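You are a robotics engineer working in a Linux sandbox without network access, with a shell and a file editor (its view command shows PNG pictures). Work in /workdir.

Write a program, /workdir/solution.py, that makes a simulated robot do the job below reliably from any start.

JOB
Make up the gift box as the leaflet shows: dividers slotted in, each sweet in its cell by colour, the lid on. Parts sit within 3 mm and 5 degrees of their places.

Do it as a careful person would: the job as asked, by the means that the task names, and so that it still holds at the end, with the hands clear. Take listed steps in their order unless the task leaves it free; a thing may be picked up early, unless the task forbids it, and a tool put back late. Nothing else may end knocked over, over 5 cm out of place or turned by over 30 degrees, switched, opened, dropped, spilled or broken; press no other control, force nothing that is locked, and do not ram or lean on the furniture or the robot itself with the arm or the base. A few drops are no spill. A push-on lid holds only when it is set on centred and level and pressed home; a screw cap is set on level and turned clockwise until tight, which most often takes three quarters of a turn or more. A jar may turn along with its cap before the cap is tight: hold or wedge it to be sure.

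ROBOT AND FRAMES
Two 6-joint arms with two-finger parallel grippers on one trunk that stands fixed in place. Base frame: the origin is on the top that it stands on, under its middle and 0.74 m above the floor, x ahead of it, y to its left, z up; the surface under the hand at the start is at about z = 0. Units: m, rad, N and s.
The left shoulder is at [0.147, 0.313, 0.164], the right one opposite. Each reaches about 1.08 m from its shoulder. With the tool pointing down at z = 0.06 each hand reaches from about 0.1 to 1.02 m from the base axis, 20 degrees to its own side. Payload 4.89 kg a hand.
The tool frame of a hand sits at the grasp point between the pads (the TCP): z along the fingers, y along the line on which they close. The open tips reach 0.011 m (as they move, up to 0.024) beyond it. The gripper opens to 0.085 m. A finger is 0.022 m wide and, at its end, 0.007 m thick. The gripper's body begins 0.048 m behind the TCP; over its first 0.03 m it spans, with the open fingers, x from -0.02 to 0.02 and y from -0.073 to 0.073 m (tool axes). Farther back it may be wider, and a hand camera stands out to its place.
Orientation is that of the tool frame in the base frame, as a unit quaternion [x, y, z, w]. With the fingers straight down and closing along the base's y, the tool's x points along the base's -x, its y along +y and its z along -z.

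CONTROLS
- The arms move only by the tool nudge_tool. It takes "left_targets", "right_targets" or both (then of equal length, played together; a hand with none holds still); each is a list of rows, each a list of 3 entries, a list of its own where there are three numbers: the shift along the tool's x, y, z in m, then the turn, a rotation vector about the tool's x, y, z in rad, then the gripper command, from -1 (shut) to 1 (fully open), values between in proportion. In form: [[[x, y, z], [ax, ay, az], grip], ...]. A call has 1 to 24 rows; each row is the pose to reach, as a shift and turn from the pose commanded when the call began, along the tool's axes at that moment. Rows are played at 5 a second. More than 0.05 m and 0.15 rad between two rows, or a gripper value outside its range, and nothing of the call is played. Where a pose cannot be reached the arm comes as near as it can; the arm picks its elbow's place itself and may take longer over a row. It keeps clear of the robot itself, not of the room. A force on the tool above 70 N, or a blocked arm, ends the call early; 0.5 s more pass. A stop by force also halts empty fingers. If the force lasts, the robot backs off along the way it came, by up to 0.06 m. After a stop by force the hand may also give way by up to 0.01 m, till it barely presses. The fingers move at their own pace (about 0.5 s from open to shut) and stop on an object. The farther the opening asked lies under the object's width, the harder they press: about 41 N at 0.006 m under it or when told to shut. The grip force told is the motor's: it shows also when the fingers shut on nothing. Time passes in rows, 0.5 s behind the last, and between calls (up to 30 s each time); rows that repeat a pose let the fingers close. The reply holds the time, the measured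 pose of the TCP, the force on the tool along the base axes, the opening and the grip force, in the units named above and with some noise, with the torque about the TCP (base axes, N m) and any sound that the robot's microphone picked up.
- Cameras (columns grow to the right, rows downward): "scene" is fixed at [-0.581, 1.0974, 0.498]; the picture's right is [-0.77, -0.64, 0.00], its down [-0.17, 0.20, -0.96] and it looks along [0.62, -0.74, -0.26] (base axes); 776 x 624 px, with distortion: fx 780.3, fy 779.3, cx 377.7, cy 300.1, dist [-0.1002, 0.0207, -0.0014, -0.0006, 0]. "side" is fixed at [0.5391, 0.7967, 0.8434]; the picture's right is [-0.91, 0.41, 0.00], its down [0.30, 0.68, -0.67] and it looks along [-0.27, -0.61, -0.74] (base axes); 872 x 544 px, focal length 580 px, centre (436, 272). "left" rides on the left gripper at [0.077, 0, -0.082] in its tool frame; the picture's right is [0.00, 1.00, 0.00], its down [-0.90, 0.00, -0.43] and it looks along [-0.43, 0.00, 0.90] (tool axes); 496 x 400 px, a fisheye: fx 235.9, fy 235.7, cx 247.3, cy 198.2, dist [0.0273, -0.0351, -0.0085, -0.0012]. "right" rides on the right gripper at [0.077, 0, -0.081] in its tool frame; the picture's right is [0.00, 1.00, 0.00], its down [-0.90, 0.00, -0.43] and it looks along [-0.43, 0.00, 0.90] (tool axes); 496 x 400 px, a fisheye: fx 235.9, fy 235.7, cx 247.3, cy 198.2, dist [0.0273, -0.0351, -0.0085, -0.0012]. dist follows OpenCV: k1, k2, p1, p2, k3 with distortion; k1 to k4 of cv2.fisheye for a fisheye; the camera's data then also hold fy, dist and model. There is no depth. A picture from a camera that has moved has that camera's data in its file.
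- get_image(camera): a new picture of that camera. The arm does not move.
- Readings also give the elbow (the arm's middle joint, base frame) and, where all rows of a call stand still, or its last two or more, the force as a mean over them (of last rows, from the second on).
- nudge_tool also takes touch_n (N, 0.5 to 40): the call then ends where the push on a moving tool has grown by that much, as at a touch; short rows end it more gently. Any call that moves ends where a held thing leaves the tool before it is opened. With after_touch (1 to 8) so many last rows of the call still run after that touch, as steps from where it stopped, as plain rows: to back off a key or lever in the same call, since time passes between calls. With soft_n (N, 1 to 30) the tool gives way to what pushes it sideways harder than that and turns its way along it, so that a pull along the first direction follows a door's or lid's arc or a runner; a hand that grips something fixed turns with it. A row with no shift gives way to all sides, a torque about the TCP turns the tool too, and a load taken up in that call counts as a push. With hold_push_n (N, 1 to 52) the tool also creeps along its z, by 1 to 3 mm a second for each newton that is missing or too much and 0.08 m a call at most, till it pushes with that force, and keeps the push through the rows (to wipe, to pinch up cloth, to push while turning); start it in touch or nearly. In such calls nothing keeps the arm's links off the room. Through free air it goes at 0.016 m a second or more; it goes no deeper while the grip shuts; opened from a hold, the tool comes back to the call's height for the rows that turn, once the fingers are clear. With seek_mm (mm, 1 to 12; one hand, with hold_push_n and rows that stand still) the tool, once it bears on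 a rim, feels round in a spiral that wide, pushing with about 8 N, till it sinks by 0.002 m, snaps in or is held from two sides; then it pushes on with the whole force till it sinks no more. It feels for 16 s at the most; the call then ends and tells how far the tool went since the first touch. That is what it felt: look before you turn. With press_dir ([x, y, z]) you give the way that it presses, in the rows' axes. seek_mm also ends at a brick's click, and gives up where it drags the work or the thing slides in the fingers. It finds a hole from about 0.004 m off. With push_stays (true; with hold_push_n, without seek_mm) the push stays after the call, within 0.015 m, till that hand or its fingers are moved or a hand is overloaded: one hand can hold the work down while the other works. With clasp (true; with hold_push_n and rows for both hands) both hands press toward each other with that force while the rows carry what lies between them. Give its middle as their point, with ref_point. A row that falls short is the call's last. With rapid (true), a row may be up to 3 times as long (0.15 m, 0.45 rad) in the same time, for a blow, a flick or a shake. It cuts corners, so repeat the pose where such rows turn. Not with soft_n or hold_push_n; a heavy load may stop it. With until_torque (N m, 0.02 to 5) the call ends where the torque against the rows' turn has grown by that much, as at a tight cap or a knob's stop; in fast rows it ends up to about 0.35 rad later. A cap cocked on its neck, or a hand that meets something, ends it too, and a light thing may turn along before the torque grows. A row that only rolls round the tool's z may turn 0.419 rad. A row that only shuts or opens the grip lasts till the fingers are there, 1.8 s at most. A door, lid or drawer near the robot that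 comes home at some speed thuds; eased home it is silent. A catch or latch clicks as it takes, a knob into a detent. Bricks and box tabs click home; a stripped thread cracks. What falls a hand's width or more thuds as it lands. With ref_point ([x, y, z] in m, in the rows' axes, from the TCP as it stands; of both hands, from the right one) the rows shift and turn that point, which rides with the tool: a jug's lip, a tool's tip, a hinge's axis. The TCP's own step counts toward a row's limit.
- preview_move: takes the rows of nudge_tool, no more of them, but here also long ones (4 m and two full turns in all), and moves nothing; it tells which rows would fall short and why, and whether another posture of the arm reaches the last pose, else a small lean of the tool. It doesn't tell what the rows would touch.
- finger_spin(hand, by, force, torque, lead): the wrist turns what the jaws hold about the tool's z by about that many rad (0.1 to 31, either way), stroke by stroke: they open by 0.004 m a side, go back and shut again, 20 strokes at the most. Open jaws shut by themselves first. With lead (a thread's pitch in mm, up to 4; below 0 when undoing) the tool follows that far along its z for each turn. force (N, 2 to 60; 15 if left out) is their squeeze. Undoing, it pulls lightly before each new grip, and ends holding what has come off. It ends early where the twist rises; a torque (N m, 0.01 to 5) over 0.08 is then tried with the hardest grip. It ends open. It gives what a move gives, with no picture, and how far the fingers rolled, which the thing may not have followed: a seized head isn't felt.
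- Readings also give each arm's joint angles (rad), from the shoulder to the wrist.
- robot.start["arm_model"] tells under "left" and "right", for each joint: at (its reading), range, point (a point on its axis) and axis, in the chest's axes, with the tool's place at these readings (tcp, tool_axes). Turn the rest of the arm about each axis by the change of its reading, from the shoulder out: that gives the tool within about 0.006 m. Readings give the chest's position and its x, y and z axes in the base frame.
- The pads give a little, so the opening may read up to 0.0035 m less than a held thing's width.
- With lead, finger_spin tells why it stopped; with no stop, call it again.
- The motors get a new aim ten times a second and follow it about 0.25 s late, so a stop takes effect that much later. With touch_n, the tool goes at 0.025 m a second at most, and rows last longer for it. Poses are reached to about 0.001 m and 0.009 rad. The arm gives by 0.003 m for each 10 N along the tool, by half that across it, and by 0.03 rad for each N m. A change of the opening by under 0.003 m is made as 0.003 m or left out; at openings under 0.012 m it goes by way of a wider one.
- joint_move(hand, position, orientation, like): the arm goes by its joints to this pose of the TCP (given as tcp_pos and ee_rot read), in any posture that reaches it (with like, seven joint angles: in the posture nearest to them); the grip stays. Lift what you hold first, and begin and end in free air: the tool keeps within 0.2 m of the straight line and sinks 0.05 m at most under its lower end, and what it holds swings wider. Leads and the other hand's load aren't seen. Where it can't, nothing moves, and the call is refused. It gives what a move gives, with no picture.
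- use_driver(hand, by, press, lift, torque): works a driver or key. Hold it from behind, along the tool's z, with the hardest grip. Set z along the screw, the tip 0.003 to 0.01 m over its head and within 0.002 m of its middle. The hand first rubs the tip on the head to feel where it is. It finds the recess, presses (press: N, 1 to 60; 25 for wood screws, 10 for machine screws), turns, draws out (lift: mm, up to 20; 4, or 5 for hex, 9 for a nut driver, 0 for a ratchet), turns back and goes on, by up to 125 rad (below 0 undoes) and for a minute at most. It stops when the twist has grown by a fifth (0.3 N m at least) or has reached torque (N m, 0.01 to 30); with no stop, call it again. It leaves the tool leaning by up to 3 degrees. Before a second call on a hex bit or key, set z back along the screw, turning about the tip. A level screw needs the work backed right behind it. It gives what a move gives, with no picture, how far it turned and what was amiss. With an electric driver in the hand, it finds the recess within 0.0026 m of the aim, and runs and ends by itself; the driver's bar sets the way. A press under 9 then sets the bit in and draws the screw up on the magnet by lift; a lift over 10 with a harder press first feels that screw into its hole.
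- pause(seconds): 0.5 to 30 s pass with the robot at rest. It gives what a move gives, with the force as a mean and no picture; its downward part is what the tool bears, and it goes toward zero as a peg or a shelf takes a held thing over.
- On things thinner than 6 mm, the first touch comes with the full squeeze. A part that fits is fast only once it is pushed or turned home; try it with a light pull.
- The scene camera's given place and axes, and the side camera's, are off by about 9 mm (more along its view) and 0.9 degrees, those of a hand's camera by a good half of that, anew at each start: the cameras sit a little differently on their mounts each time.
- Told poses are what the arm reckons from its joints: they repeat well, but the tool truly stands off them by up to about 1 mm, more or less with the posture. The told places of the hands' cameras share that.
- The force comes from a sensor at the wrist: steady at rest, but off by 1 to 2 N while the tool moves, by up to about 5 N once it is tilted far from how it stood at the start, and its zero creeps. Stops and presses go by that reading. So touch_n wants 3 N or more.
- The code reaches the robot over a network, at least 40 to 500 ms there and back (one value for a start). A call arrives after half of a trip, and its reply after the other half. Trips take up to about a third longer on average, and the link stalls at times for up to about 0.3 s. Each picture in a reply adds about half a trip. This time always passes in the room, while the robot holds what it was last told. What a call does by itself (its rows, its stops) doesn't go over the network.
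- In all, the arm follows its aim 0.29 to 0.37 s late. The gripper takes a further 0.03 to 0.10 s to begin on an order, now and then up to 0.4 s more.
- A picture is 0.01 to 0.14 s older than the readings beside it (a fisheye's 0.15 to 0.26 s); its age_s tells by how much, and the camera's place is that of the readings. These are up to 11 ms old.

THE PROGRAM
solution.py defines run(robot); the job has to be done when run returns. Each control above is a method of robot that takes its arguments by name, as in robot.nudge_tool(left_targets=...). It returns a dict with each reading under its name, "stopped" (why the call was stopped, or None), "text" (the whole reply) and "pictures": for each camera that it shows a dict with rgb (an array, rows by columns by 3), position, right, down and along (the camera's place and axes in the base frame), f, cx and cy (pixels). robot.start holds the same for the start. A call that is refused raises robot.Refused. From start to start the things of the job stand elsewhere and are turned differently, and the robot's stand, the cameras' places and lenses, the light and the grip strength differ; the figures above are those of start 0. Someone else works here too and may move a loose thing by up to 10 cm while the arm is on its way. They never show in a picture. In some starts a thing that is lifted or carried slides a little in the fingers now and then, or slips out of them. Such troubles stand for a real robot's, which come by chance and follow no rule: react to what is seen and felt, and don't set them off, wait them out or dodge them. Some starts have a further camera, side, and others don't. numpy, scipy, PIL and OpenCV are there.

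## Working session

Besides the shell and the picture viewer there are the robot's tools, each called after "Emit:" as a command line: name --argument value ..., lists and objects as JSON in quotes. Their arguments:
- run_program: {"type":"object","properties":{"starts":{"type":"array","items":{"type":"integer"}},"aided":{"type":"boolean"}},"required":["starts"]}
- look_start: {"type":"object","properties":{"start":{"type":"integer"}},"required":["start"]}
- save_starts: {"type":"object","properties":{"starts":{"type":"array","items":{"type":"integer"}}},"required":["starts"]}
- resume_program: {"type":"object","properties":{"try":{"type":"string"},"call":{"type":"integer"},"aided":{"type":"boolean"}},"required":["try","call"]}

Start 0 reads:
time_s: 0.0
left_tcp_pos: [0.3667, 0.498, 0.3237]
left_ee_rot: [0.001, 1.0, 0.001, 0.0]
left_wrist_force: [0.0, 0.0, 0.0]
left_torque: [0.0, 0.0, 0.0]
left_width: 0.0853
left_grip_force: 0.1
left_joint angles: [-0.684, -0.501, 0.0, 1.998, 1.497, 1.573, -0.688]
left_elbow: [-0.0942, 0.2852, 0.5366]
right_tcp_pos: [0.4737, 0.0291, 0.3076]
right_ee_rot: [0.0, 1.0, 0.0, 0.0]
right_wrist_force: [0.0, 0.0, 0.0]
right_torque: [0.0, 0.0, 0.0]
right_width: 0.0853
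right_grip_force: 0.0
right_joint angles: [0.606, 0.248, 0.0, 1.389, 1.639, 1.571, 0.606]
right_elbow: [0.142, -0.355, 0.5761]
chest position: [-0.0001, 0.0001, 0.164]
chest axes: [[1.0, -0.0002, 0.0], [0.0002, 1.0, 0.0], [0.0, 0.0, 1.0]]
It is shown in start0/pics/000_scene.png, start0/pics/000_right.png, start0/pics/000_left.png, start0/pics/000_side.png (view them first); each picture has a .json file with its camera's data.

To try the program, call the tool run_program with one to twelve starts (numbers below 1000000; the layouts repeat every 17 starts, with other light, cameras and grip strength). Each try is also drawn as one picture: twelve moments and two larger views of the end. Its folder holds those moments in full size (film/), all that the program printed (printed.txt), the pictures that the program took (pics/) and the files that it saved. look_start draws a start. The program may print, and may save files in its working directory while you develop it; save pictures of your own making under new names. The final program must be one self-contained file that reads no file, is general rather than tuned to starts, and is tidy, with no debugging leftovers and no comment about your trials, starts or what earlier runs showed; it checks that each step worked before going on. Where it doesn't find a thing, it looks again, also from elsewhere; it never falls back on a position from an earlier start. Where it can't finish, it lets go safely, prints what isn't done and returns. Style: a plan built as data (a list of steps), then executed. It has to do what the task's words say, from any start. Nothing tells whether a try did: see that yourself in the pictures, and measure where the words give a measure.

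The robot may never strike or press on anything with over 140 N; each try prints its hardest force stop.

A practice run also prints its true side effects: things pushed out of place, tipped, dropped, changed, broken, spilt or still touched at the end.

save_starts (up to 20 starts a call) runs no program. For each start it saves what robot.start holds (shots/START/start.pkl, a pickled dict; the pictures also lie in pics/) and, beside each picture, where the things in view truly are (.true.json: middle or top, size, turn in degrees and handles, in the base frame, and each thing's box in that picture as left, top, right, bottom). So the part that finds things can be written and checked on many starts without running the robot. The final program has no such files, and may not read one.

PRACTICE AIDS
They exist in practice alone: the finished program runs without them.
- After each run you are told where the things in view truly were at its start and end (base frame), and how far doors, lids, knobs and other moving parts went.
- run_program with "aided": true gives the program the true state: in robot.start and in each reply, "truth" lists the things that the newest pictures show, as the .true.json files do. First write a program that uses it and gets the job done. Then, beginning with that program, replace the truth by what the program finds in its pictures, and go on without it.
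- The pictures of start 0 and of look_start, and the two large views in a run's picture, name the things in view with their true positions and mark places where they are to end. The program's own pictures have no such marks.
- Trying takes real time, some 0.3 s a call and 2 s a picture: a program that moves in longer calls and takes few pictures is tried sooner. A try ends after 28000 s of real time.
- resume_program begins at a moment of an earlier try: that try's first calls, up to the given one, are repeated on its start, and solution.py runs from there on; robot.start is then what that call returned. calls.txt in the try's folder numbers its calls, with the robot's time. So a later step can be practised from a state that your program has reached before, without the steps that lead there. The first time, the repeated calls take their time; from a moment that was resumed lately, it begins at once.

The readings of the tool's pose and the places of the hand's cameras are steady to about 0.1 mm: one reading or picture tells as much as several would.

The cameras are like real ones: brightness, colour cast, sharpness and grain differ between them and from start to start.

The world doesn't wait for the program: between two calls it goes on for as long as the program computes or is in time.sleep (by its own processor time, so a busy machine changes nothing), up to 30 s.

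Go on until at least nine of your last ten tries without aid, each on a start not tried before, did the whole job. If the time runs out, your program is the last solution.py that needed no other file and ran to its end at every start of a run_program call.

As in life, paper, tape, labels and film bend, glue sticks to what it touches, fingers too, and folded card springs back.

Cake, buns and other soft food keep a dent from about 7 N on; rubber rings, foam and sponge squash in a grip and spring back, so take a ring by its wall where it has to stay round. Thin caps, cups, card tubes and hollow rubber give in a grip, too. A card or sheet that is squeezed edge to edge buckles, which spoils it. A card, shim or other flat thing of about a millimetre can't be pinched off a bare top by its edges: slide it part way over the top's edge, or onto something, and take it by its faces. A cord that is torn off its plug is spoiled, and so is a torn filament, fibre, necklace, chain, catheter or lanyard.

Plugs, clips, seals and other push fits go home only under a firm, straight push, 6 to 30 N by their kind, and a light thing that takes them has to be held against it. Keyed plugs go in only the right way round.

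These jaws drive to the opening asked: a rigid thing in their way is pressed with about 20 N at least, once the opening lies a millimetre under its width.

```bash
cd /workdir; ls -laR . | head -100; cat start0/pics/*.json | head -100; nproc; free -g; python3 -c "import cv2, numpy, scipy; print(cv2.__version__, numpy.__version__, scipy.__version__)"; python3 --version
```

```text
.:
total 16
drwxr-xr-x  4 agent agent 4096 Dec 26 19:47 .
drwxr-xr-x 22 root  root  4096 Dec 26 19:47 ..
drwxr-xr-x  2 agent agent 4096 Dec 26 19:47 pics
drwxr-xr-x  3 agent agent 4096 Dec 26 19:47 start0

./pics:
total 8
drwxr-xr-x 2 agent agent 4096 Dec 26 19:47 .
drwxr-xr-x 4 agent agent 4096 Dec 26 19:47 ..

./start0:
total 12
drwxr-xr-x 3 agent agent 4096 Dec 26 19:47 .
drwxr-xr-x 4 agent agent 4096 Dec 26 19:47 ..
drwxr-xr-x 2 agent agent 4096 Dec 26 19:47 pics

./start0/pics:
total 1948
drwxr-xr-x 2 agent agent   4096 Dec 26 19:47 .
drwxr-xr-x 3 agent agent   4096 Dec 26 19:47 ..
-rw-r--r-- 1 agent agent    270 Jan  1  1970 000_left.json
-rw-r--r-- 1 agent agent 326105 Jan  1  1970 000_left.png
-rw-r--r-- 1 agent agent    271 Jan  1  1970 000_right.json
-rw-r--r-- 1 agent agent 320103 Jan  1  1970 000_right.png
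-rw-r--r-- 1 agent agent    276 Jan  1  1970 000_scene.json
-rw-r--r-- 1 agent agent 647704 Jan  1  1970 000_scene.png
-rw-r--r-- 1 agent agent    197 Jan  1  1970 000_side.json
-rw-r--r-- 1 agent agent 665857 Jan  1  1970 000_side.png
{"position": [0.289, 0.4988, 0.405], "right": [0.0029, 1.0, 0.002], "down": [0.9025, -0.0035, 0.4306], "along": [0.4306, 0.0006, -0.9025], "f": 235.9, "cx": 247.3, "cy": 198.2, "fy": 235.7, "dist": [0.0273, -0.0351, -0.0085, -0.0012], "model": "fisheye", "age_s": 0.215}{"position": [0.3975, 0.0295, 0.3879], "right": [0.0007, 1.0, 0.0003], "down": [0.9023, -0.0007, 0.4312], "along": [0.4312, -0.0, -0.9023], "f": 235.9, "cx": 247.3, "cy": 198.2, "fy": 235.7, "dist": [0.0273, -0.0351, -0.0085, -0.0012], "model": "fisheye", "age_s": 0.179}{"position": [-0.581, 1.0974, 0.498], "right": [-0.7661, -0.6427, 0.0], "down": [-0.1692, 0.2017, -0.9647], "along": [0.62, -0.7391, -0.2633], "f": 780.3, "cx": 377.7, "cy": 300.1, "fy": 779.3, "dist": [-0.1002, 0.0207, -0.0014, -0.0006, 0], "model": "radial", "age_s": 0.091}{"position": [0.5391, 0.7967, 0.8434], "right": [-0.914, 0.4057, 0.0], "down": [0.3022, 0.6808, -0.6672], "along": [-0.2707, -0.6098, -0.7449], "f": 580.1, "cx": 436.0, "cy": 272.0, "age_s": 0.079}2
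               total        used        free      shared  buff/cache   available
Mem:               3           0           3           0           0           3
Swap:              0           0           0
4.12.0 2.3.5 1.16.1
Python 3.13.15
```

View /workdir/start0/pics/000_scene.png

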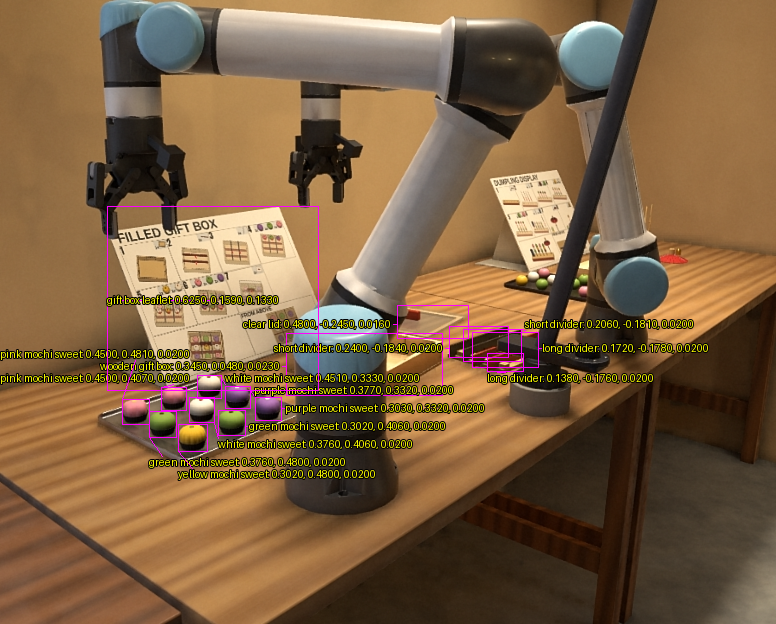

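View /workdir/start0/pics/000_right.png

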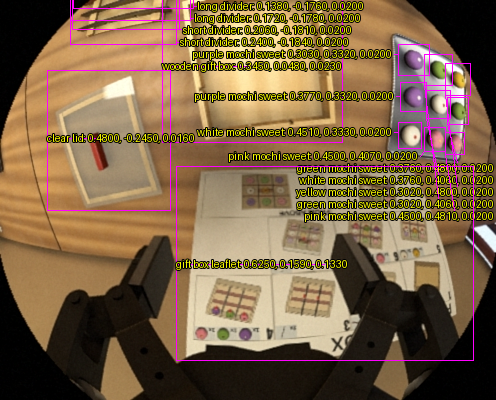

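View /workdir/start0/pics/000_left.png

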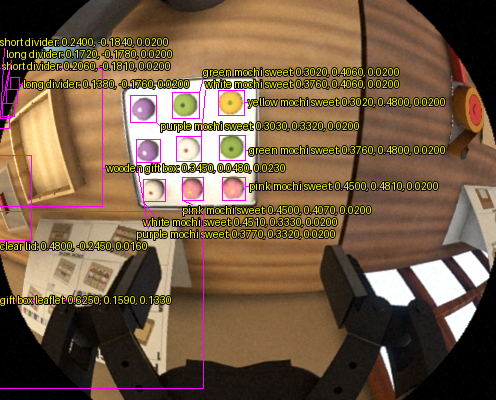

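View /workdir/start0/pics/000_side.png

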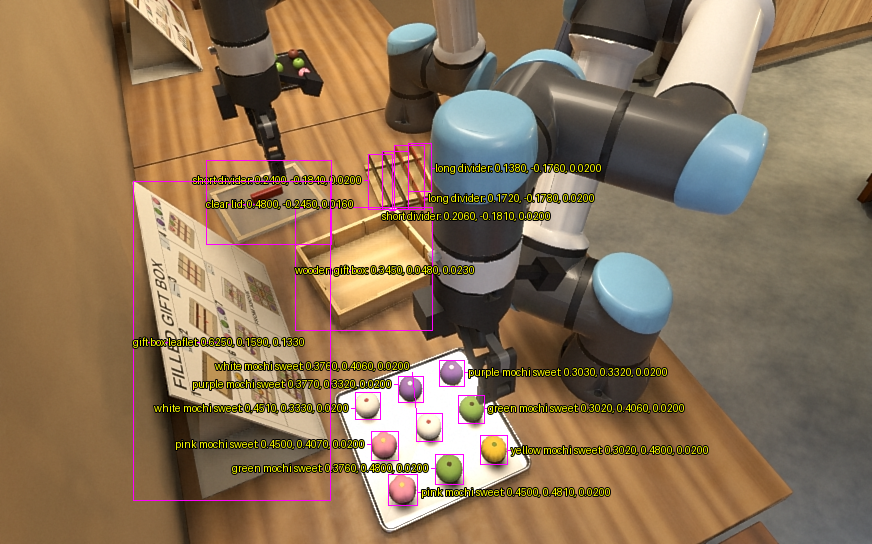

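Emit:
save_starts --starts '[0,1,2,3,4,5,6,7,8,9,10,11,12,13,14,15,16]'

```text
shots/0: start.pkl, pics/000_scene.true.json, pics/000_right.true.json, pics/000_left.true.json, pics/000_side.true.json
shots/1: start.pkl, pics/000_scene.true.json, pics/000_right.true.json, pics/000_left.true.json, pics/000_side.true.json
shots/2: start.pkl, pics/000_scene.true.json, pics/000_right.true.json, pics/000_left.true.json, pics/000_side.true.json
shots/3: start.pkl, pics/000_scene.true.json, pics/000_right.true.json, pics/000_left.true.json, pics/000_side.true.json
shots/4: start.pkl, pics/000_scene.true.json, pics/000_right.true.json, pics/000_left.true.json, pics/000_side.true.json
shots/5: start.pkl, pics/000_scene.true.json, pics/000_right.true.json, pics/000_left.true.json, pics/000_side.true.json
shots/6: start.pkl, pics/000_scene.true.json, pics/000_right.true.json, pics/000_left.true.json, pics/000_side.true.json
shots/7: start.pkl, pics/000_scene.true.json, pics/000_right.true.json, pics/000_left.true.json, pics/000_side.true.json
shots/8: start.pkl, pics/000_scene.true.json, pics/000_right.true.json, pics/000_left.true.json, pics/000_side.true.json
shots/9: start.pkl, pics/000_scene.true.json, pics/000_right.true.json, pics/000_left.true.json, pics/000_side.true.json
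shots/10: start.pkl, pics/000_scene.true.json, pics/000_right.true.json, pics/000_left.true.json, pics/000_side.true.json
shots/11: start.pkl, pics/000_scene.true.json, pics/000_right.true.json, pics/000_left.true.json, pics/000_side.true.json
shots/12: start.pkl, pics/000_scene.true.json, pics/000_right.true.json, pics/000_left.true.json, pics/000_side.true.json
shots/13: start.pkl, pics/000_scene.true.json, pics/000_right.true.json, pics/000_left.true.json, pics/000_side.true.json
shots/14: start.pkl, pics/000_scene.true.json, pics/000_right.true.json, pics/000_left.true.json, pics/000_side.true.json
shots/15: start.pkl, pics/000_scene.true.json, pics/000_right.true.json, pics/000_left.true.json, pics/000_side.true.json
shots/16: start.pkl, pics/000_scene.true.json, pics/000_right.true.json, pics/000_left.true.json, pics/000_side.true.json
```

```bash
cd /workdir; ls shots/0/pics shots/1/pics; cat shots/0/pics/000_side.true.json; python3 -c "
import pickle
s=pickle.load(open('shots/0/start.pkl','rb'))
for k,v in s.items():
    if k=='pictures':
        for c,p in v.items(): print(c,{a:(b if a!='rgb' else b.shape) for a,b in p.items()})
    else: print(k,repr(v))
"
```

```text
shots/0/pics:
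000_left.json
000_left.png
000_left.true.json
000_right.json
000_right.png
000_right.true.json
000_scene.json
000_scene.png
000_scene.true.json
000_side.json
000_side.png
000_side.true.json

shots/1/pics:
000_left.json
000_left.png
000_left.true.json
000_right.json
000_right.png
000_right.true.json
000_scene.json
000_scene.png
000_scene.true.json
000_side.json
000_side.png
000_side.true.json
{"time_s": 0.0, "things": [{"name": "wooden gift box", "centre": [0.345, 0.048, 0.023], "size": [0.222, 0.198, 0.046], "yaw": 8.0, "tilt": 0, "foot_top_z": [0.0, 0.046], "box": [295, 207, 432, 330]}, {"name": "long divider", "centre": [0.138, -0.176, 0.02], "size": [0.212, 0.004, 0.024], "yaw": -95.0, "tilt": 0, "foot_top_z": [0.008, 0.032], "box": [408, 143, 431, 191]}, {"name": "short divider", "centre": [0.206, -0.181, 0.02], "size": [0.188, 0.004, 0.024], "yaw": -95.0, "tilt": 180, "foot_top_z": [0.008, 0.032], "box": [382, 151, 408, 209]}, {"name": "long divider", "centre": [0.172, -0.178, 0.02], "size": [0.212, 0.004, 0.024], "yaw": -95.0, "tilt": 0, "foot_top_z": [0.008, 0.032], "box": [394, 145, 424, 209]}, {"name": "short divider", "centre": [0.24, -0.184, 0.02], "size": [0.188, 0.004, 0.024], "yaw": -95.0, "tilt": 180, "foot_top_z": [0.008, 0.032], "box": [368, 154, 392, 209]}, {"name": "pink mochi sweet", "centre": [0.45, 0.407, 0.02], "size": [0.04, 0.04, 0.031], "yaw": -90.0, "tilt": 0, "foot_top_z": [0.004, 0.035], "box": [371, 431, 398, 460]}, {"name": "green mochi sweet", "centre": [0.376, 0.48, 0.02], "size": [0.04, 0.04, 0.031], "yaw": -53.0, "tilt": 0, "foot_top_z": [0.004, 0.035], "box": [435, 454, 463, 484]}, {"name": "purple mochi sweet", "centre": [0.303, 0.332, 0.02], "size": [0.04, 0.04, 0.031], "yaw": -16.0, "tilt": 0, "foot_top_z": [0.004, 0.035], "box": [439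, 360, 464, 386]}, {"name": "white mochi sweet", "centre": [0.376, 0.406, 0.02], "size": [0.04, 0.04, 0.031], "yaw": 21.0, "tilt": 0, "foot_top_z": [0.004, 0.035], "box": [416, 413, 442, 441]}, {"name": "yellow mochi sweet", "centre": [0.302, 0.48, 0.02], "size": [0.04, 0.04, 0.031], "yaw": 58.0, "tilt": 0, "foot_top_z": [0.004, 0.035], "box": [480, 435, 507, 464]}, {"name": "white mochi sweet", "centre": [0.451, 0.333, 0.02], "size": [0.04, 0.04, 0.031], "yaw": 95.0, "tilt": 0, "foot_top_z": [0.004, 0.035], "box": [355, 392, 380, 419]}, {"name": "purple mochi sweet", "centre": [0.377, 0.332, 0.02], "size": [0.04, 0.04, 0.031], "yaw": 132.0, "tilt": 0, "foot_top_z": [0.004, 0.035], "box": [398, 376, 423, 402]}, {"name": "green mochi sweet", "centre": [0.302, 0.406, 0.02], "size": [0.04, 0.04, 0.031], "yaw": 169.0, "tilt": 0, "foot_top_z": [0.004, 0.035], "box": [458, 395, 484, 423]}, {"name": "pink mochi sweet", "centre": [0.45, 0.481, 0.02], "size": [0.04, 0.04, 0.031], "yaw": -154.0, "tilt": 0, "foot_top_z": [0.004, 0.035], "box": [388, 474, 417, 505]}, {"name": "clear lid", "centre": [0.48, -0.245, 0.016], "size": [0.222, 0.198, 0.031], "yaw": 9.0, "tilt": 0, "foot_top_z": [0.0, 0.031], "box": [206, 160, 331, 244]}, {"name": "gift box leaflet", "centre": [0.625, 0.159, 0.133], "size": [0.42, 0.193, 0.265], "yaw": -89.0, "tilt": 0, "foot_top_z": [0.0, 0.265], "box": [133, 181, 330, 500]}]}stopped None
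text 'time_s: 0.0\nleft_tcp_pos: [0.3667, 0.498, 0.3237]\nleft_ee_rot: [0.001, 1.0, 0.001, 0.0]\nleft_wrist_force: [0.0, 0.0, 0.0]\nleft_torque: [0.0, 0.0, 0.0]\nleft_width: 0.0853\nleft_grip_force: 0.1\nleft_joint angles: [-0.684, -0.501, 0.0, 1.998, 1.497, 1.573, -0.688]\nleft_elbow: [-0.0942, 0.2852, 0.5366]\nright_tcp_pos: [0.4737, 0.0291, 0.3076]\nright_ee_rot: [0.0, 1.0, 0.0, 0.0]\nright_wrist_force: [0.0, 0.0, 0.0]\nright_torque: [0.0, 0.0, 0.0]\nright_width: 0.0853\nright_grip_force: 0.0\nright_joint angles: [0.606, 0.248, 0.0, 1.389, 1.639, 1.571, 0.606]\nright_elbow: [0.142, -0.355, 0.5761]\nchest position: [-0.0001, 0.0001, 0.164]\nchest axes: [[1.0, -0.0002, 0.0], [0.0002, 1.0, 0.0], [0.0, 0.0, 1.0]]'
time_s 0.0
left_tcp_pos [0.3667, 0.498, 0.3237]
left_ee_rot [0.001, 1.0, 0.001, 0.0]
left_wrist_force [0.0, 0.0, 0.0]
left_torque [0.0, 0.0, 0.0]
left_width 0.0853
left_grip_force 0.1
left_joint angles [-0.684, -0.501, 0.0, 1.998, 1.497, 1.573, -0.688]
left_elbow [-0.0942, 0.2852, 0.5366]
right_tcp_pos [0.4737, 0.0291, 0.3076]
right_ee_rot [0.0, 1.0, 0.0, 0.0]
right_wrist_force [0.0, 0.0, 0.0]
right_torque [0.0, 0.0, 0.0]
right_width 0.0853
right_grip_force 0.0
right_joint angles [0.606, 0.248, 0.0, 1.389, 1.639, 1.571, 0.606]
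right_elbow [0.142, -0.355, 0.5761]
chest position [-0.0001, 0.0001, 0.164]
chest axes [[1.0, -0.0002, 0.0], [0.0002, 1.0, 0.0], [0.0, 0.0, 1.0]]
scene {'position': array([-0.581 ,  1.0974,  0.498 ]), 'right': array([-0.7661, -0.6427,  0.    ]), 'down': array([-0.1692,  0.2017, -0.9647]), 'along': array([ 0.62  , -0.7391, -0.2633]), 'f': 780.3, 'cx': 377.7, 'cy': 300.1, 'fy': 779.3, 'dist': array([-0.1002,  0.0207, -0.0014, -0.0006,  0.    ]), 'model': 'radial', 'age_s': 0.091, 'rgb': (624, 776, 3)}
right {'position': array([0.3975, 0.0295, 0.3879]), 'right': array([7.e-04, 1.e+00, 3.e-04]), 'down': array([ 9.023e-01, -7.000e-04,  4.312e-01]), 'along': array([ 0.4312, -0.    , -0.9023]), 'f': 235.9, 'cx': 247.3, 'cy': 198.2, 'fy': 235.7, 'dist': array([ 0.0273, -0.0351, -0.0085, -0.0012]), 'model': 'fisheye', 'age_s': 0.179, 'rgb': (400, 496, 3)}
left {'position': array([0.289 , 0.4988, 0.405 ]), 'right': array([0.0029, 1.    , 0.002 ]), 'down': array([ 0.9025, -0.0035,  0.4306]), 'along': array([ 4.306e-01,  6.000e-04, -9.025e-01]), 'f': 235.9, 'cx': 247.3, 'cy': 198.2, 'fy': 235.7, 'dist': array([ 0.0273, -0.0351, -0.0085, -0.0012]), 'model': 'fisheye', 'age_s': 0.215, 'rgb': (400, 496, 3)}
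side {'position': array([0.5391, 0.7967, 0.8434]), 'right': array([-0.914 ,  0.4057,  0.    ]), 'down': array([ 0.3022,  0.6808, -0.6672]), 'along': array([-0.2707, -0.6098, -0.7449]), 'f': 580.1, 'cx': 436.0, 'cy': 272.0, 'age_s': 0.079, 'rgb': (544, 872, 3)}
arm_model {'left': {'at': [-0.68487, -0.50161, 0.0, 1.99875, 1.49837, 1.57219, -0.68731], 'range': [[-2.96706, 2.96706], [-1.65806, 1.95477], [0.0, 0.0], [0.03491, 2.86234], [-1.15192, 4.76475], [-2.96706, 2.96706], [-3.05433, 3.05433]], 'point': [[0.06, 0.42, 0.0], [0.1473, 0.3131, 0.0], [0.1473, 0.3131, 0.0], [-0.0939, 0.2853, 0.3727], [0.2089, 0.5326, 0.4015], [0.2893, 0.4342, 0.4015], [0.3667, 0.4977, 0.3017]], 'axis': [[0.0, 0.0, -1.0], [-0.6326, 0.7745, 0.0], [0.0, 0.0, 0.0], [-0.6326, 0.7745, 0.0], [0.6326, -0.7745, 0.0], [0.7745, 0.6326, 0.0013], [-0.0001, -0.0018, 1.0]], 'slides': [False, False, False, False, False, False, False], 'tcp': [0.3667, 0.4979, 0.1596], 'tool_axes': [[-1.0, 0.0023, -0.0001], [0.0023, 1.0, 0.0018], [0.0001, 0.0018, -1.0]]}, 'right': {'at': [0.60545, 0.24853, 0.0, 1.38946, 1.63869, 1.57115, 0.6058], 'range': [[-2.96706, 2.96706], [-1.65806, 1.95477], [0.0, 0.0], [0.03491, 2.86234], [-1.15192, 4.76475], [-2.96706, 2.96706], [-3.05433, 3.05433]], 'point': [[0.06, -0.42, 0.0], [-0.0185, -0.3065, 0.0], [-0.0185, -0.3065, 0.0], [0.1419, -0.3548, 0.412], [0.4635, -0.1322, 0.3857], [0.3913, -0.0277, 0.3857], [0.4736, 0.0292, 0.2858]], 'axis': [[0.0, 0.0, 1.0], [-0.5691, 0.8222, 0.0], [0.0, 0.0, 0.0], [-0.5691, 0.8222, 0.0], [0.5691, -0.8222, 0.0], [-0.8222, -0.5691, -0.0008], [0.0008, 0.0002, -1.0]], 'slides': [False, False, False, False, False, False, False], 'tcp': [0.4737, 0.0292, 0.1437], 'tool_axes': [[-1.0, 0.0003, -0.0008], [0.0003, 1.0, 0.0002], [0.0008, 0.0002, -1.0]]}}
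```

```bash
cd /workdir; cat > dump.py <<'E'
import json,glob,pickle,sys
for s in range(17):
    th={}
    st=pickle.load(open(f'shots/{s}/start.pkl','rb'))
    for f in glob.glob(f'shots/{s}/pics/*.true.json'):
        for t in json.load(open(f))['things']:
            th[(t['name'],tuple(t['centre']))]=t
    print('==',s,list(st['pictures']),st['left_tcp_pos'],st['right_tcp_pos'],st['left_ee_rot'],st['right_ee_rot'],st['chest position'])
    for k in sorted(th):
        t=th[k]
        if 'sweet' in t['name']: continue
        print('  ',t['name'],t['centre'],t['size'],t['yaw'],t['tilt'],t['foot_top_z'],{a:b for a,b in t.items() if a not in('name','centre','size','yaw','tilt','foot_top_z','box')})
    print('  ',[(th[k]['name'].split()[0],th[k]['centre'][:2]) for k in sorted(th) if 'sweet' in k[0]], set(tuple(th[k]['size']) for k in th if 'sweet' in k[0]))
E
python3 dump.py
```

```text
== 0 ['scene', 'right', 'left', 'side'] [0.3667, 0.498, 0.3237] [0.4737, 0.0291, 0.3076] [0.001, 1.0, 0.001, 0.0] [0.0, 1.0, 0.0, 0.0] [-0.0001, 0.0001, 0.164]
   clear lid [0.48, -0.245, 0.016] [0.222, 0.198, 0.031] 9.0 0 [0.0, 0.031] {}
   gift box leaflet [0.625, 0.159, 0.133] [0.42, 0.193, 0.265] -89.0 0 [0.0, 0.265] {}
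   long divider [0.138, -0.176, 0.02] [0.212, 0.004, 0.024] -95.0 0 [0.008, 0.032] {}
   long divider [0.172, -0.178, 0.02] [0.212, 0.004, 0.024] -95.0 0 [0.008, 0.032] {}
   short divider [0.206, -0.181, 0.02] [0.188, 0.004, 0.024] -95.0 180 [0.008, 0.032] {}
   short divider [0.24, -0.184, 0.02] [0.188, 0.004, 0.024] -95.0 180 [0.008, 0.032] {}
   wooden gift box [0.345, 0.048, 0.023] [0.222, 0.198, 0.046] 8.0 0 [0.0, 0.046] {}
   [('green', [0.302, 0.406]), ('green', [0.376, 0.48]), ('pink', [0.45, 0.407]), ('pink', [0.45, 0.481]), ('purple', [0.303, 0.332]), ('purple', [0.377, 0.332]), ('white', [0.376, 0.406]), ('white', [0.451, 0.333]), ('yellow', [0.302, 0.48])] {(0.04, 0.04, 0.031)}
== 1 ['scene', 'right', 'left', 'side'] [0.3016, 0.7747, 0.2803] [0.4738, 0.024, 0.2973] [0.0, 1.0, 0.0, 0.0] [0.0, 1.0, 0.0, 0.0] [-0.0001, -0.0001, 0.1639]
   clear lid [0.462, -0.342, 0.016] [0.222, 0.198, 0.031] 122.0 0 [0.0, 0.031] {}
   long divider [0.156, -0.214, 0.02] [0.212, 0.004, 0.024] -127.0 0 [0.008, 0.032] {}
   long divider [0.183, -0.234, 0.02] [0.212, 0.004, 0.024] -127.0 0 [0.008, 0.032] {}
   red tape gun [0.204, 0.904, 0.029] [0.307, 0.125, 0.058] 10.0 0 [0.0, 0.058] {'handles': [[0.115, 0.871, 0.029]]}
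   short divider [0.21, -0.254, 0.02] [0.188, 0.004, 0.024] -127.0 180 [0.008, 0.032] {}
   short divider [0.238, -0.275, 0.02] [0.188, 0.004, 0.024] -127.0 180 [0.008, 0.032] {}
   wooden gift box [0.362, 0.014, 0.023] [0.222, 0.198, 0.046] -4.0 0 [0.0, 0.046] {}
   [('green', [0.212, 0.324]), ('green', [0.285, 0.398]), ('pink', [0.359, 0.399]), ('pink', [0.36, 0.325]), ('purple', [0.212, 0.25]), ('purple', [0.286, 0.25]), ('white', [0.286, 0.324]), ('white', [0.36, 0.251]), ('yellow', [0.211, 0.398])] {(0.04, 0.04, 0.031)}
== 2 ['scene', 'right', 'left', 'side'] [0.3153, 0.7882, 0.2665] [0.3844, 0.0563, 0.3466] [0.0, 1.0, 0.0, 0.001] [0.0, 1.0, 0.0, 0.0] [0.0, 0.0002, 0.1641]
   clear lid [0.429, -0.294, 0.016] [0.222, 0.198, 0.031] 115.0 0 [0.0, 0.031] {}
   long divider [0.062, -0.184, 0.02] [0.212, 0.004, 0.024] -77.0 0 [0.008, 0.032] {}
   long divider [0.095, -0.177, 0.02] [0.212, 0.004, 0.024] -77.0 0 [0.008, 0.032] {}
   red tape gun [0.154, 0.954, 0.029] [0.307, 0.125, 0.058] 10.0 0 [0.0, 0.058] {'handles': [[0.065, 0.921, 0.029]]}
   short divider [0.128, -0.169, 0.02] [0.188, 0.004, 0.024] -77.0 180 [0.008, 0.032] {}
   short divider [0.161, -0.162, 0.02] [0.188, 0.004, 0.024] -77.0 180 [0.008, 0.032] {}
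   wooden gift box [0.325, 0.047, 0.023] [0.222, 0.198, 0.046] -84.0 0 [0.0, 0.046] {}
   [('green', [0.244, 0.345]), ('green', [0.319, 0.418]), ('pink', [0.392, 0.344]), ('pink', [0.393, 0.418]), ('purple', [0.244, 0.271]), ('purple', [0.318, 0.27]), ('white', [0.318, 0.344]), ('white', [0.392, 0.27]), ('yellow', [0.245, 0.419])] {(0.04, 0.04, 0.031)}
== 3 ['scene', 'right', 'left', 'side'] [0.56, 0.3763, 0.2958] [0.5399, -0.1538, 0.3502] [0.0, 1.0, -0.001, 0.0] [0.0, 1.0, 0.0, 0.0] [0.0, 0.0, 0.1639]
   clear lid [0.491, -0.45, 0.016] [0.222, 0.198, 0.031] 89.0 0 [0.0, 0.031] {}
   gift box leaflet [0.592, -0.059, 0.133] [0.42, 0.193, 0.265] -85.0 0 [0.0, 0.265] {}
   long divider [0.218, -0.401, 0.02] [0.212, 0.004, 0.024] -94.0 0 [0.008, 0.032] {}
   long divider [0.252, -0.403, 0.02] [0.212, 0.004, 0.024] -94.0 0 [0.008, 0.032] {}
   short divider [0.286, -0.406, 0.02] [0.188, 0.004, 0.024] -94.0 180 [0.008, 0.032] {}
   short divider [0.32, -0.408, 0.02] [0.188, 0.004, 0.024] -94.0 180 [0.008, 0.032] {}
   wooden gift box [0.332, -0.114, 0.023] [0.222, 0.198, 0.046] -83.0 0 [0.0, 0.046] {}
   [('green', [0.186, 0.233]), ('green', [0.281, 0.276]), ('pink', [0.325, 0.18]), ('pink', [0.351, 0.25]), ('purple', [0.16, 0.163]), ('purple', [0.229, 0.137]), ('white', [0.255, 0.206]), ('white', [0.299, 0.111]), ('yellow', [0.212, 0.302])] {(0.04, 0.04, 0.031)}
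== 4 ['scene', 'right', 'left', 'side'] [0.5633, 0.3453, 0.2865] [0.6164, -0.2291, 0.284] [0.0, 1.0, 0.0, 0.0] [0.0, 1.0, 0.0, 0.0] [-0.0, -0.0001, 0.164]
   clear lid [0.564, -0.355, 0.016] [0.222, 0.198, 0.031] -173.0 0 [0.0, 0.031] {}
   gift box leaflet [0.589, 0.03, 0.133] [0.42, 0.193, 0.265] -90.0 0 [0.0, 0.265] {}
   long divider [0.193, -0.391, 0.02] [0.212, 0.004, 0.024] -105.0 0 [0.008, 0.032] {}
   long divider [0.226, -0.4, 0.02] [0.212, 0.004, 0.024] -105.0 0 [0.008, 0.032] {}
   short divider [0.259, -0.409, 0.02] [0.188, 0.004, 0.024] -105.0 180 [0.008, 0.032] {}
   short divider [0.292, -0.418, 0.02] [0.188, 0.004, 0.024] -105.0 180 [0.008, 0.032] {}
   wooden gift box [0.327, -0.093, 0.023] [0.222, 0.198, 0.046] -86.0 0 [0.0, 0.046] {}
   [('green', [0.221, 0.205]), ('green', [0.311, 0.258]), ('pink', [0.364, 0.168]), ('pink', [0.383, 0.24]), ('purple', [0.203, 0.133]), ('purple', [0.274, 0.115]), ('white', [0.293, 0.187]), ('white', [0.346, 0.097]), ('yellow', [0.239, 0.277])] {(0.04, 0.04, 0.031)}
== 5 ['scene', 'right', 'left', 'side'] [0.3839, 0.4663, 0.2658] [0.4749, 0.0022, 0.3409] [0.0, 1.0, 0.001, 0.001] [0.0, 1.0, 0.0, 0.0] [0.0, 0.0003, 0.1641]
   clear lid [0.499, -0.303, 0.016] [0.222, 0.198, 0.031] -110.0 0 [0.0, 0.031] {}
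   gift box leaflet [0.611, 0.079, 0.133] [0.42, 0.193, 0.265] -88.0 0 [0.0, 0.265] {}
   long divider [0.206, -0.213, 0.02] [0.212, 0.004, 0.024] -110.0 0 [0.008, 0.032] {}
   long divider [0.238, -0.224, 0.02] [0.212, 0.004, 0.024] -110.0 0 [0.008, 0.032] {}
   short divider [0.27, -0.236, 0.02] [0.188, 0.004, 0.024] -110.0 180 [0.008, 0.032] {}
   short divider [0.302, -0.247, 0.02] [0.188, 0.004, 0.024] -110.0 180 [0.008, 0.032] {}
   wooden gift box [0.36, 0.01, 0.023] [0.222, 0.198, 0.046] -90.0 0 [0.0, 0.046] {}
   [('green', [0.266, 0.335]), ('green', [0.362, 0.377]), ('pink', [0.403, 0.281]), ('pink', [0.43, 0.35]), ('purple', [0.238, 0.266]), ('purple', [0.307, 0.239]), ('white', [0.334, 0.308]), ('white', [0.376, 0.212]), ('yellow', [0.293, 0.404])] {(0.04, 0.04, 0.031)}
== 6 ['scene', 'right', 'left', 'side'] [0.5433, 0.5917, 0.2617] [0.4663, 0.088, 0.2561] [0.0, 1.0, 0.0, 0.0] [0.0, 1.0, 0.0, 0.0] [0.0001, -0.0001, 0.1641]
   clear lid [0.479, -0.328, 0.016] [0.222, 0.198, 0.031] 67.0 0 [0.0, 0.031] {}
   gift box leaflet [0.569, 0.105, 0.133] [0.42, 0.193, 0.265] -88.0 0 [0.0, 0.265] {}
   long divider [0.169, -0.218, 0.02] [0.212, 0.004, 0.024] -126.0 0 [0.008, 0.032] {}
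   long divider [0.197, -0.238, 0.02] [0.212, 0.004, 0.024] -126.0 0 [0.008, 0.032] {}
   short divider [0.224, -0.258, 0.02] [0.188, 0.004, 0.024] -126.0 180 [0.008, 0.032] {}
   short divider [0.251, -0.279, 0.02] [0.188, 0.004, 0.024] -126.0 180 [0.008, 0.032] {}
   wooden gift box [0.293, 0.046, 0.023] [0.222, 0.198, 0.046] 90.0 0 [0.0, 0.046] {}
   [('green', [0.248, 0.319]), ('green', [0.322, 0.394]), ('pink', [0.396, 0.32]), ('pink', [0.396, 0.394]), ('purple', [0.249, 0.245]), ('purple', [0.323, 0.246]), ('white', [0.322, 0.32]), ('white', [0.397, 0.246]), ('yellow', [0.248, 0.393])] {(0.04, 0.04, 0.031)}
== 7 ['scene', 'right', 'left', 'side'] [0.3125, 0.7735, 0.3263] [0.4747, -0.0008, 0.2916] [0.0, 1.0, 0.0, 0.0] [0.0, 1.0, 0.001, 0.0] [0.0, -0.0, 0.164]
   clear lid [0.501, -0.306, 0.016] [0.222, 0.198, 0.031] -96.0 0 [0.0, 0.031] {}
   gift box leaflet [0.595, 0.12, 0.133] [0.42, 0.193, 0.265] -88.0 0 [0.0, 0.265] {}
   long divider [0.181, -0.329, 0.02] [0.212, 0.004, 0.024] -61.0 0 [0.008, 0.032] {}
   long divider [0.211, -0.312, 0.02] [0.212, 0.004, 0.024] -61.0 0 [0.008, 0.032] {}
   short divider [0.241, -0.296, 0.02] [0.188, 0.004, 0.024] -61.0 180 [0.008, 0.032] {}
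   short divider [0.27, -0.279, 0.02] [0.188, 0.004, 0.024] -61.0 180 [0.008, 0.032] {}
   wooden gift box [0.294, 0.021, 0.023] [0.222, 0.198, 0.046] 33.0 0 [0.0, 0.046] {}
   [('green', [0.223, 0.307]), ('green', [0.293, 0.384]), ('pink', [0.367, 0.387]), ('pink', [0.371, 0.313]), ('purple', [0.226, 0.233]), ('purple', [0.3, 0.236]), ('white', [0.297, 0.31]), ('white', [0.374, 0.239]), ('yellow', [0.219, 0.38])] {(0.04, 0.04, 0.031)}
== 8 ['scene', 'right', 'left', 'side'] [0.5019, 0.3912, 0.281] [0.557, -0.0643, 0.2986] [0.0, 1.0, 0.0, -0.001] [0.0, 1.0, 0.0, 0.0] [0.0001, -0.0, 0.1639]
   clear lid [0.598, -0.417, 0.016] [0.222, 0.198, 0.031] 0.0 0 [0.0, 0.031] {}
   gift box leaflet [0.622, -0.069, 0.133] [0.42, 0.193, 0.265] -88.0 0 [0.0, 0.265] {}
   long divider [0.268, -0.312, 0.02] [0.212, 0.004, 0.024] -86.0 0 [0.008, 0.032] {}
   long divider [0.302, -0.31, 0.02] [0.212, 0.004, 0.024] -86.0 0 [0.008, 0.032] {}
   short divider [0.336, -0.308, 0.02] [0.188, 0.004, 0.024] -86.0 180 [0.008, 0.032] {}
   short divider [0.37, -0.305, 0.02] [0.188, 0.004, 0.024] -86.0 180 [0.008, 0.032] {}
   wooden gift box [0.357, -0.065, 0.023] [0.222, 0.198, 0.046] -88.0 0 [0.0, 0.046] {}
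   [('green', [0.183, 0.212]), ('green', [0.256, 0.287]), ('pink', [0.33, 0.289]), ('pink', [0.331, 0.215]), ('purple', [0.185, 0.138]), ('purple', [0.259, 0.139]), ('white', [0.257, 0.213]), ('white', [0.333, 0.141]), ('yellow', [0.182, 0.286])] {(0.04, 0.04, 0.031)}
== 9 ['scene', 'right', 'left', 'side'] [0.545, 0.2943, 0.3125] [0.5471, -0.1241, 0.2874] [0.0, 1.0, 0.0, 0.001] [0.0, 1.0, 0.001, 0.0] [0.0, -0.0001, 0.164]
   clear lid [0.52, -0.396, 0.016] [0.222, 0.198, 0.031] -43.0 0 [0.0, 0.031] {}
   gift box leaflet [0.611, -0.011, 0.133] [0.42, 0.193, 0.265] -89.0 0 [0.0, 0.265] {}
   long divider [0.211, -0.371, 0.02] [0.212, 0.004, 0.024] -57.0 0 [0.008, 0.032] {}
   long divider [0.239, -0.353, 0.02] [0.212, 0.004, 0.024] -57.0 0 [0.008, 0.032] {}
   short divider [0.268, -0.334, 0.02] [0.188, 0.004, 0.024] -57.0 180 [0.008, 0.032] {}
   short divider [0.297, -0.316, 0.02] [0.188, 0.004, 0.024] -57.0 180 [0.008, 0.032] {}
   wooden gift box [0.352, -0.095, 0.023] [0.222, 0.198, 0.046] 91.0 0 [0.0, 0.046] {}
   [('green', [0.183, 0.217]), ('green', [0.257, 0.291]), ('pink', [0.331, 0.216]), ('pink', [0.331, 0.29]), ('purple', [0.182, 0.143]), ('purple', [0.256, 0.143]), ('white', [0.257, 0.217]), ('white', [0.33, 0.142]), ('yellow', [0.183, 0.291])] {(0.04, 0.04, 0.031)}
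== 10 ['scene', 'right', 'left', 'side'] [0.5274, 0.5467, 0.2671] [0.475, 0.0144, 0.2768] [0.0, 1.0, 0.0, 0.0] [0.001, 1.0, 0.001, 0.001] [0.0, -0.0, 0.1641]
   clear lid [0.478, -0.356, 0.016] [0.222, 0.198, 0.031] 61.0 0 [0.0, 0.031] {}
   gift box leaflet [0.573, 0.111, 0.133] [0.42, 0.193, 0.265] -88.0 0 [0.0, 0.265] {}
   long divider [0.184, -0.215, 0.02] [0.212, 0.004, 0.024] -108.0 0 [0.008, 0.032] {}
   long divider [0.217, -0.226, 0.02] [0.212, 0.004, 0.024] -108.0 0 [0.008, 0.032] {}
   short divider [0.249, -0.236, 0.02] [0.188, 0.004, 0.024] -108.0 180 [0.008, 0.032] {}
   short divider [0.281, -0.246, 0.02] [0.188, 0.004, 0.024] -108.0 180 [0.008, 0.032] {}
   wooden gift box [0.288, 0.025, 0.023] [0.222, 0.198, 0.046] -173.0 0 [0.0, 0.046] {}
   [('green', [0.214, 0.293]), ('green', [0.265, 0.385]), ('pink', [0.336, 0.405]), ('pink', [0.356, 0.334]), ('purple', [0.234, 0.222]), ('purple', [0.305, 0.242]), ('white', [0.285, 0.314]), ('white', [0.376, 0.262]), ('yellow', [0.194, 0.365])] {(0.04, 0.04, 0.031)}
== 11 ['scene', 'right', 'left', 'side'] [0.5256, 0.3767, 0.3409] [0.5574, -0.0647, 0.3377] [0.001, 1.0, 0.0, 0.0] [-0.001, 1.0, 0.0, 0.001] [0.0, -0.0, 0.164]
   clear lid [0.569, -0.293, 0.016] [0.222, 0.198, 0.031] 9.0 0 [0.0, 0.031] {}
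   gift box leaflet [0.584, 0.081, 0.133] [0.42, 0.193, 0.265] -85.0 0 [0.0, 0.265] {}
   long divider [0.243, -0.316, 0.02] [0.212, 0.004, 0.024] -76.0 0 [0.008, 0.032] {}
   long divider [0.276, -0.308, 0.02] [0.212, 0.004, 0.024] -76.0 0 [0.008, 0.032] {}
   short divider [0.309, -0.3, 0.02] [0.188, 0.004, 0.024] -76.0 180 [0.008, 0.032] {}
   short divider [0.342, -0.292, 0.02] [0.188, 0.004, 0.024] -76.0 180 [0.008, 0.032] {}
   wooden gift box [0.276, -0.052, 0.023] [0.222, 0.198, 0.046] -167.0 0 [0.0, 0.046] {}
   [('green', [0.207, 0.216]), ('green', [0.264, 0.304]), ('pink', [0.336, 0.32]), ('pink', [0.352, 0.248]), ('purple', [0.223, 0.144]), ('purple', [0.295, 0.16]), ('white', [0.279, 0.232]), ('white', [0.368, 0.175]), ('yellow', [0.191, 0.289])] {(0.04, 0.04, 0.031)}
== 12 ['scene', 'right', 'left', 'side'] [0.5478, 0.2918, 0.3273] [0.5158, -0.2206, 0.3465] [0.0, 1.0, -0.001, 0.0] [0.0, 1.0, 0.0, 0.0] [0.0, 0.0, 0.164]
   clear lid [0.512, -0.418, 0.016] [0.222, 0.198, 0.031] -61.0 0 [0.0, 0.031] {}
   gift box leaflet [0.594, -0.005, 0.133] [0.42, 0.193, 0.265] -94.0 0 [0.0, 0.265] {}
   long divider [0.215, -0.398, 0.02] [0.212, 0.004, 0.024] -96.0 0 [0.008, 0.032] {}
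   long divider [0.249, -0.402, 0.02] [0.212, 0.004, 0.024] -96.0 0 [0.008, 0.032] {}
   short divider [0.283, -0.406, 0.02] [0.188, 0.004, 0.024] -96.0 180 [0.008, 0.032] {}
   short divider [0.316, -0.409, 0.02] [0.188, 0.004, 0.024] -96.0 180 [0.008, 0.032] {}
   wooden gift box [0.345, -0.125, 0.023] [0.222, 0.198, 0.046] 175.0 0 [0.0, 0.046] {}
   [('green', [0.251, 0.201]), ('green', [0.31, 0.287]), ('pink', [0.383, 0.301]), ('pink', [0.396, 0.228]), ('purple', [0.264, 0.128]), ('purple', [0.337, 0.142]), ('white', [0.323, 0.214]), ('white', [0.41, 0.155]), ('yellow', [0.237, 0.274])] {(0.04, 0.04, 0.031)}
== 13 ['scene', 'right', 'left', 'side'] [0.5316, 0.5299, 0.2605] [0.3881, 0.026, 0.3302] [0.0, 1.0, 0.0, 0.0] [-0.001, 1.0, 0.0, 0.001] [0.0001, 0.0, 0.1638]
   clear lid [0.45, -0.365, 0.016] [0.222, 0.198, 0.031] -47.0 0 [0.0, 0.031] {}
   gift box leaflet [0.599, 0.082, 0.133] [0.42, 0.193, 0.265] -89.0 0 [0.0, 0.265] {}
   long divider [0.153, -0.254, 0.02] [0.212, 0.004, 0.024] -82.0 0 [0.008, 0.032] {}
   long divider [0.187, -0.25, 0.02] [0.212, 0.004, 0.024] -82.0 0 [0.008, 0.032] {}
   short divider [0.221, -0.245, 0.02] [0.188, 0.004, 0.024] -82.0 180 [0.008, 0.032] {}
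   short divider [0.254, -0.24, 0.02] [0.188, 0.004, 0.024] -82.0 180 [0.008, 0.032] {}
   wooden gift box [0.363, 0.009, 0.023] [0.222, 0.198, 0.046] -91.0 0 [0.0, 0.046] {}
   [('green', [0.223, 0.258]), ('green', [0.298, 0.331]), ('pink', [0.371, 0.257]), ('pink', [0.372, 0.331]), ('purple', [0.223, 0.184]), ('purple', [0.297, 0.183]), ('white', [0.297, 0.257]), ('white', [0.371, 0.183]), ('yellow', [0.224, 0.332])] {(0.04, 0.04, 0.031)}
== 14 ['scene', 'right', 'left', 'side'] [0.5569, 0.2728, 0.2484] [0.5266, -0.1925, 0.2969] [-0.001, 1.0, -0.001, 0.001] [0.0, 1.0, 0.001, 0.0] [0.0002, -0.0002, 0.1641]
   clear lid [0.55, -0.432, 0.016] [0.222, 0.198, 0.031] -135.0 0 [0.0, 0.031] {}
   gift box leaflet [0.607, -0.02, 0.133] [0.42, 0.193, 0.265] -88.0 0 [0.0, 0.265] {}
   long divider [0.243, -0.397, 0.02] [0.212, 0.004, 0.024] -68.0 0 [0.008, 0.032] {}
   long divider [0.274, -0.384, 0.02] [0.212, 0.004, 0.024] -68.0 0 [0.008, 0.032] {}
   short divider [0.306, -0.372, 0.02] [0.188, 0.004, 0.024] -68.0 180 [0.008, 0.032] {}
   short divider [0.338, -0.359, 0.02] [0.188, 0.004, 0.024] -68.0 180 [0.008, 0.032] {}
   wooden gift box [0.318, -0.104, 0.023] [0.222, 0.198, 0.046] -67.0 0 [0.0, 0.046] {}
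   [('green', [0.22, 0.193]), ('green', [0.268, 0.286]), ('pink', [0.339, 0.308]), ('pink', [0.361, 0.238]), ('purple', [0.243, 0.122]), ('purple', [0.313, 0.145]), ('white', [0.291, 0.215]), ('white', [0.384, 0.167]), ('yellow', [0.198, 0.263])] {(0.04, 0.04, 0.031)}
== 15 ['scene', 'right', 'left', 'side'] [0.5157, 0.5136, 0.3251] [0.4752, 0.0109, 0.318] [0.0, 1.0, 0.0, 0.0] [0.0, 1.0, 0.0, 0.0] [0.0001, -0.0002, 0.1639]
   clear lid [0.471, -0.295, 0.016] [0.222, 0.198, 0.031] -81.0 0 [0.0, 0.031] {}
   gift box leaflet [0.582, 0.084, 0.133] [0.42, 0.193, 0.265] -92.0 0 [0.0, 0.265] {}
   long divider [0.197, -0.277, 0.02] [0.212, 0.004, 0.024] -113.0 0 [0.008, 0.032] {}
   long divider [0.228, -0.291, 0.02] [0.212, 0.004, 0.024] -113.0 0 [0.008, 0.032] {}
   short divider [0.259, -0.304, 0.02] [0.188, 0.004, 0.024] -113.0 180 [0.008, 0.032] {}
   short divider [0.29, -0.318, 0.02] [0.188, 0.004, 0.024] -113.0 180 [0.008, 0.032] {}
   wooden gift box [0.33, 0.005, 0.023] [0.222, 0.198, 0.046] -98.0 0 [0.0, 0.046] {}
   [('green', [0.215, 0.322]), ('green', [0.286, 0.399]), ('pink', [0.36, 0.403]), ('pink', [0.363, 0.329]), ('purple', [0.218, 0.248]), ('purple', [0.292, 0.252]), ('white', [0.289, 0.325]), ('white', [0.366, 0.255]), ('yellow', [0.212, 0.396])] {(0.04, 0.04, 0.031)}
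== 16 ['scene', 'right', 'left', 'side'] [0.4827, 0.6007, 0.3084] [0.4728, 0.0348, 0.2976] [0.0, 1.0, -0.001, 0.0] [-0.001, 1.0, -0.001, 0.0] [-0.0001, -0.0001, 0.1639]
   clear lid [0.539, -0.372, 0.016] [0.222, 0.198, 0.031] 109.0 0 [0.0, 0.031] {}
   gift box leaflet [0.614, 0.092, 0.133] [0.42, 0.193, 0.265] -91.0 0 [0.0, 0.265] {}
   long divider [0.193, -0.279, 0.02] [0.212, 0.004, 0.024] -73.0 0 [0.008, 0.032] {}
   long divider [0.225, -0.269, 0.02] [0.212, 0.004, 0.024] -73.0 0 [0.008, 0.032] {}
   short divider [0.258, -0.26, 0.02] [0.188, 0.004, 0.024] -73.0 180 [0.008, 0.032] {}
   short divider [0.291, -0.25, 0.02] [0.188, 0.004, 0.024] -73.0 180 [0.008, 0.032] {}
   wooden gift box [0.289, -0.004, 0.023] [0.222, 0.198, 0.046] -169.0 0 [0.0, 0.046] {}
   [('green', [0.269, 0.337]), ('green', [0.351, 0.402]), ('pink', [0.416, 0.32]), ('pink', [0.424, 0.393]), ('purple', [0.26, 0.263]), ('purple', [0.334, 0.255]), ('white', [0.342, 0.328]), ('white', [0.407, 0.246]), ('yellow', [0.277, 0.41])] {(0.04, 0.04, 0.031)}
```

```bash
cd /workdir; cat > mont.py <<'E'
import sys,cv2,numpy as np
def mont(files,cols,out,scale=1.0,labels=None):
    ims=[cv2.imread(f) if isinstance(f,str) else f for f in files]
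    h=max(i.shape[0] for i in ims); w=max(i.shape[1] for i in ims)
    rows=(len(ims)+cols-1)//cols
    M=np.zeros((rows*h,cols*w,3),np.uint8)
    for k,i in enumerate(ims):
        r,c=divmod(k,cols); M[r*h:r*h+i.shape[0],c*w:c*w+i.shape[1]]=i
        if labels: cv2.putText(M,str(labels[k]),(c*w+3,r*h+18),0,0.6,(0,255,0),2)
    if scale!=1: M=cv2.resize(M,None,fx=scale,fy=scale,interpolation=cv2.INTER_AREA if scale<1 else cv2.INTER_CUBIC)
    cv2.imwrite(out,M)
if __name__=='__main__':
    mont(sys.argv[4:],int(sys.argv[1]),sys.argv[3],float(sys.argv[2]),[f.split('/')[-1] for f in sys.argv[4:]])
E
mkdir -p v; python3 -c "
from mont import *
mont([f'shots/{s}/pics/000_right.png' for s in range(0,12)],4,'v/r.png',1,list(range(12)))
mont([f'shots/{s}/pics/000_side.png' for s in range(0,6)],2,'v/s.png',1,list(range(12)))
"
```

```text
(no output)
```

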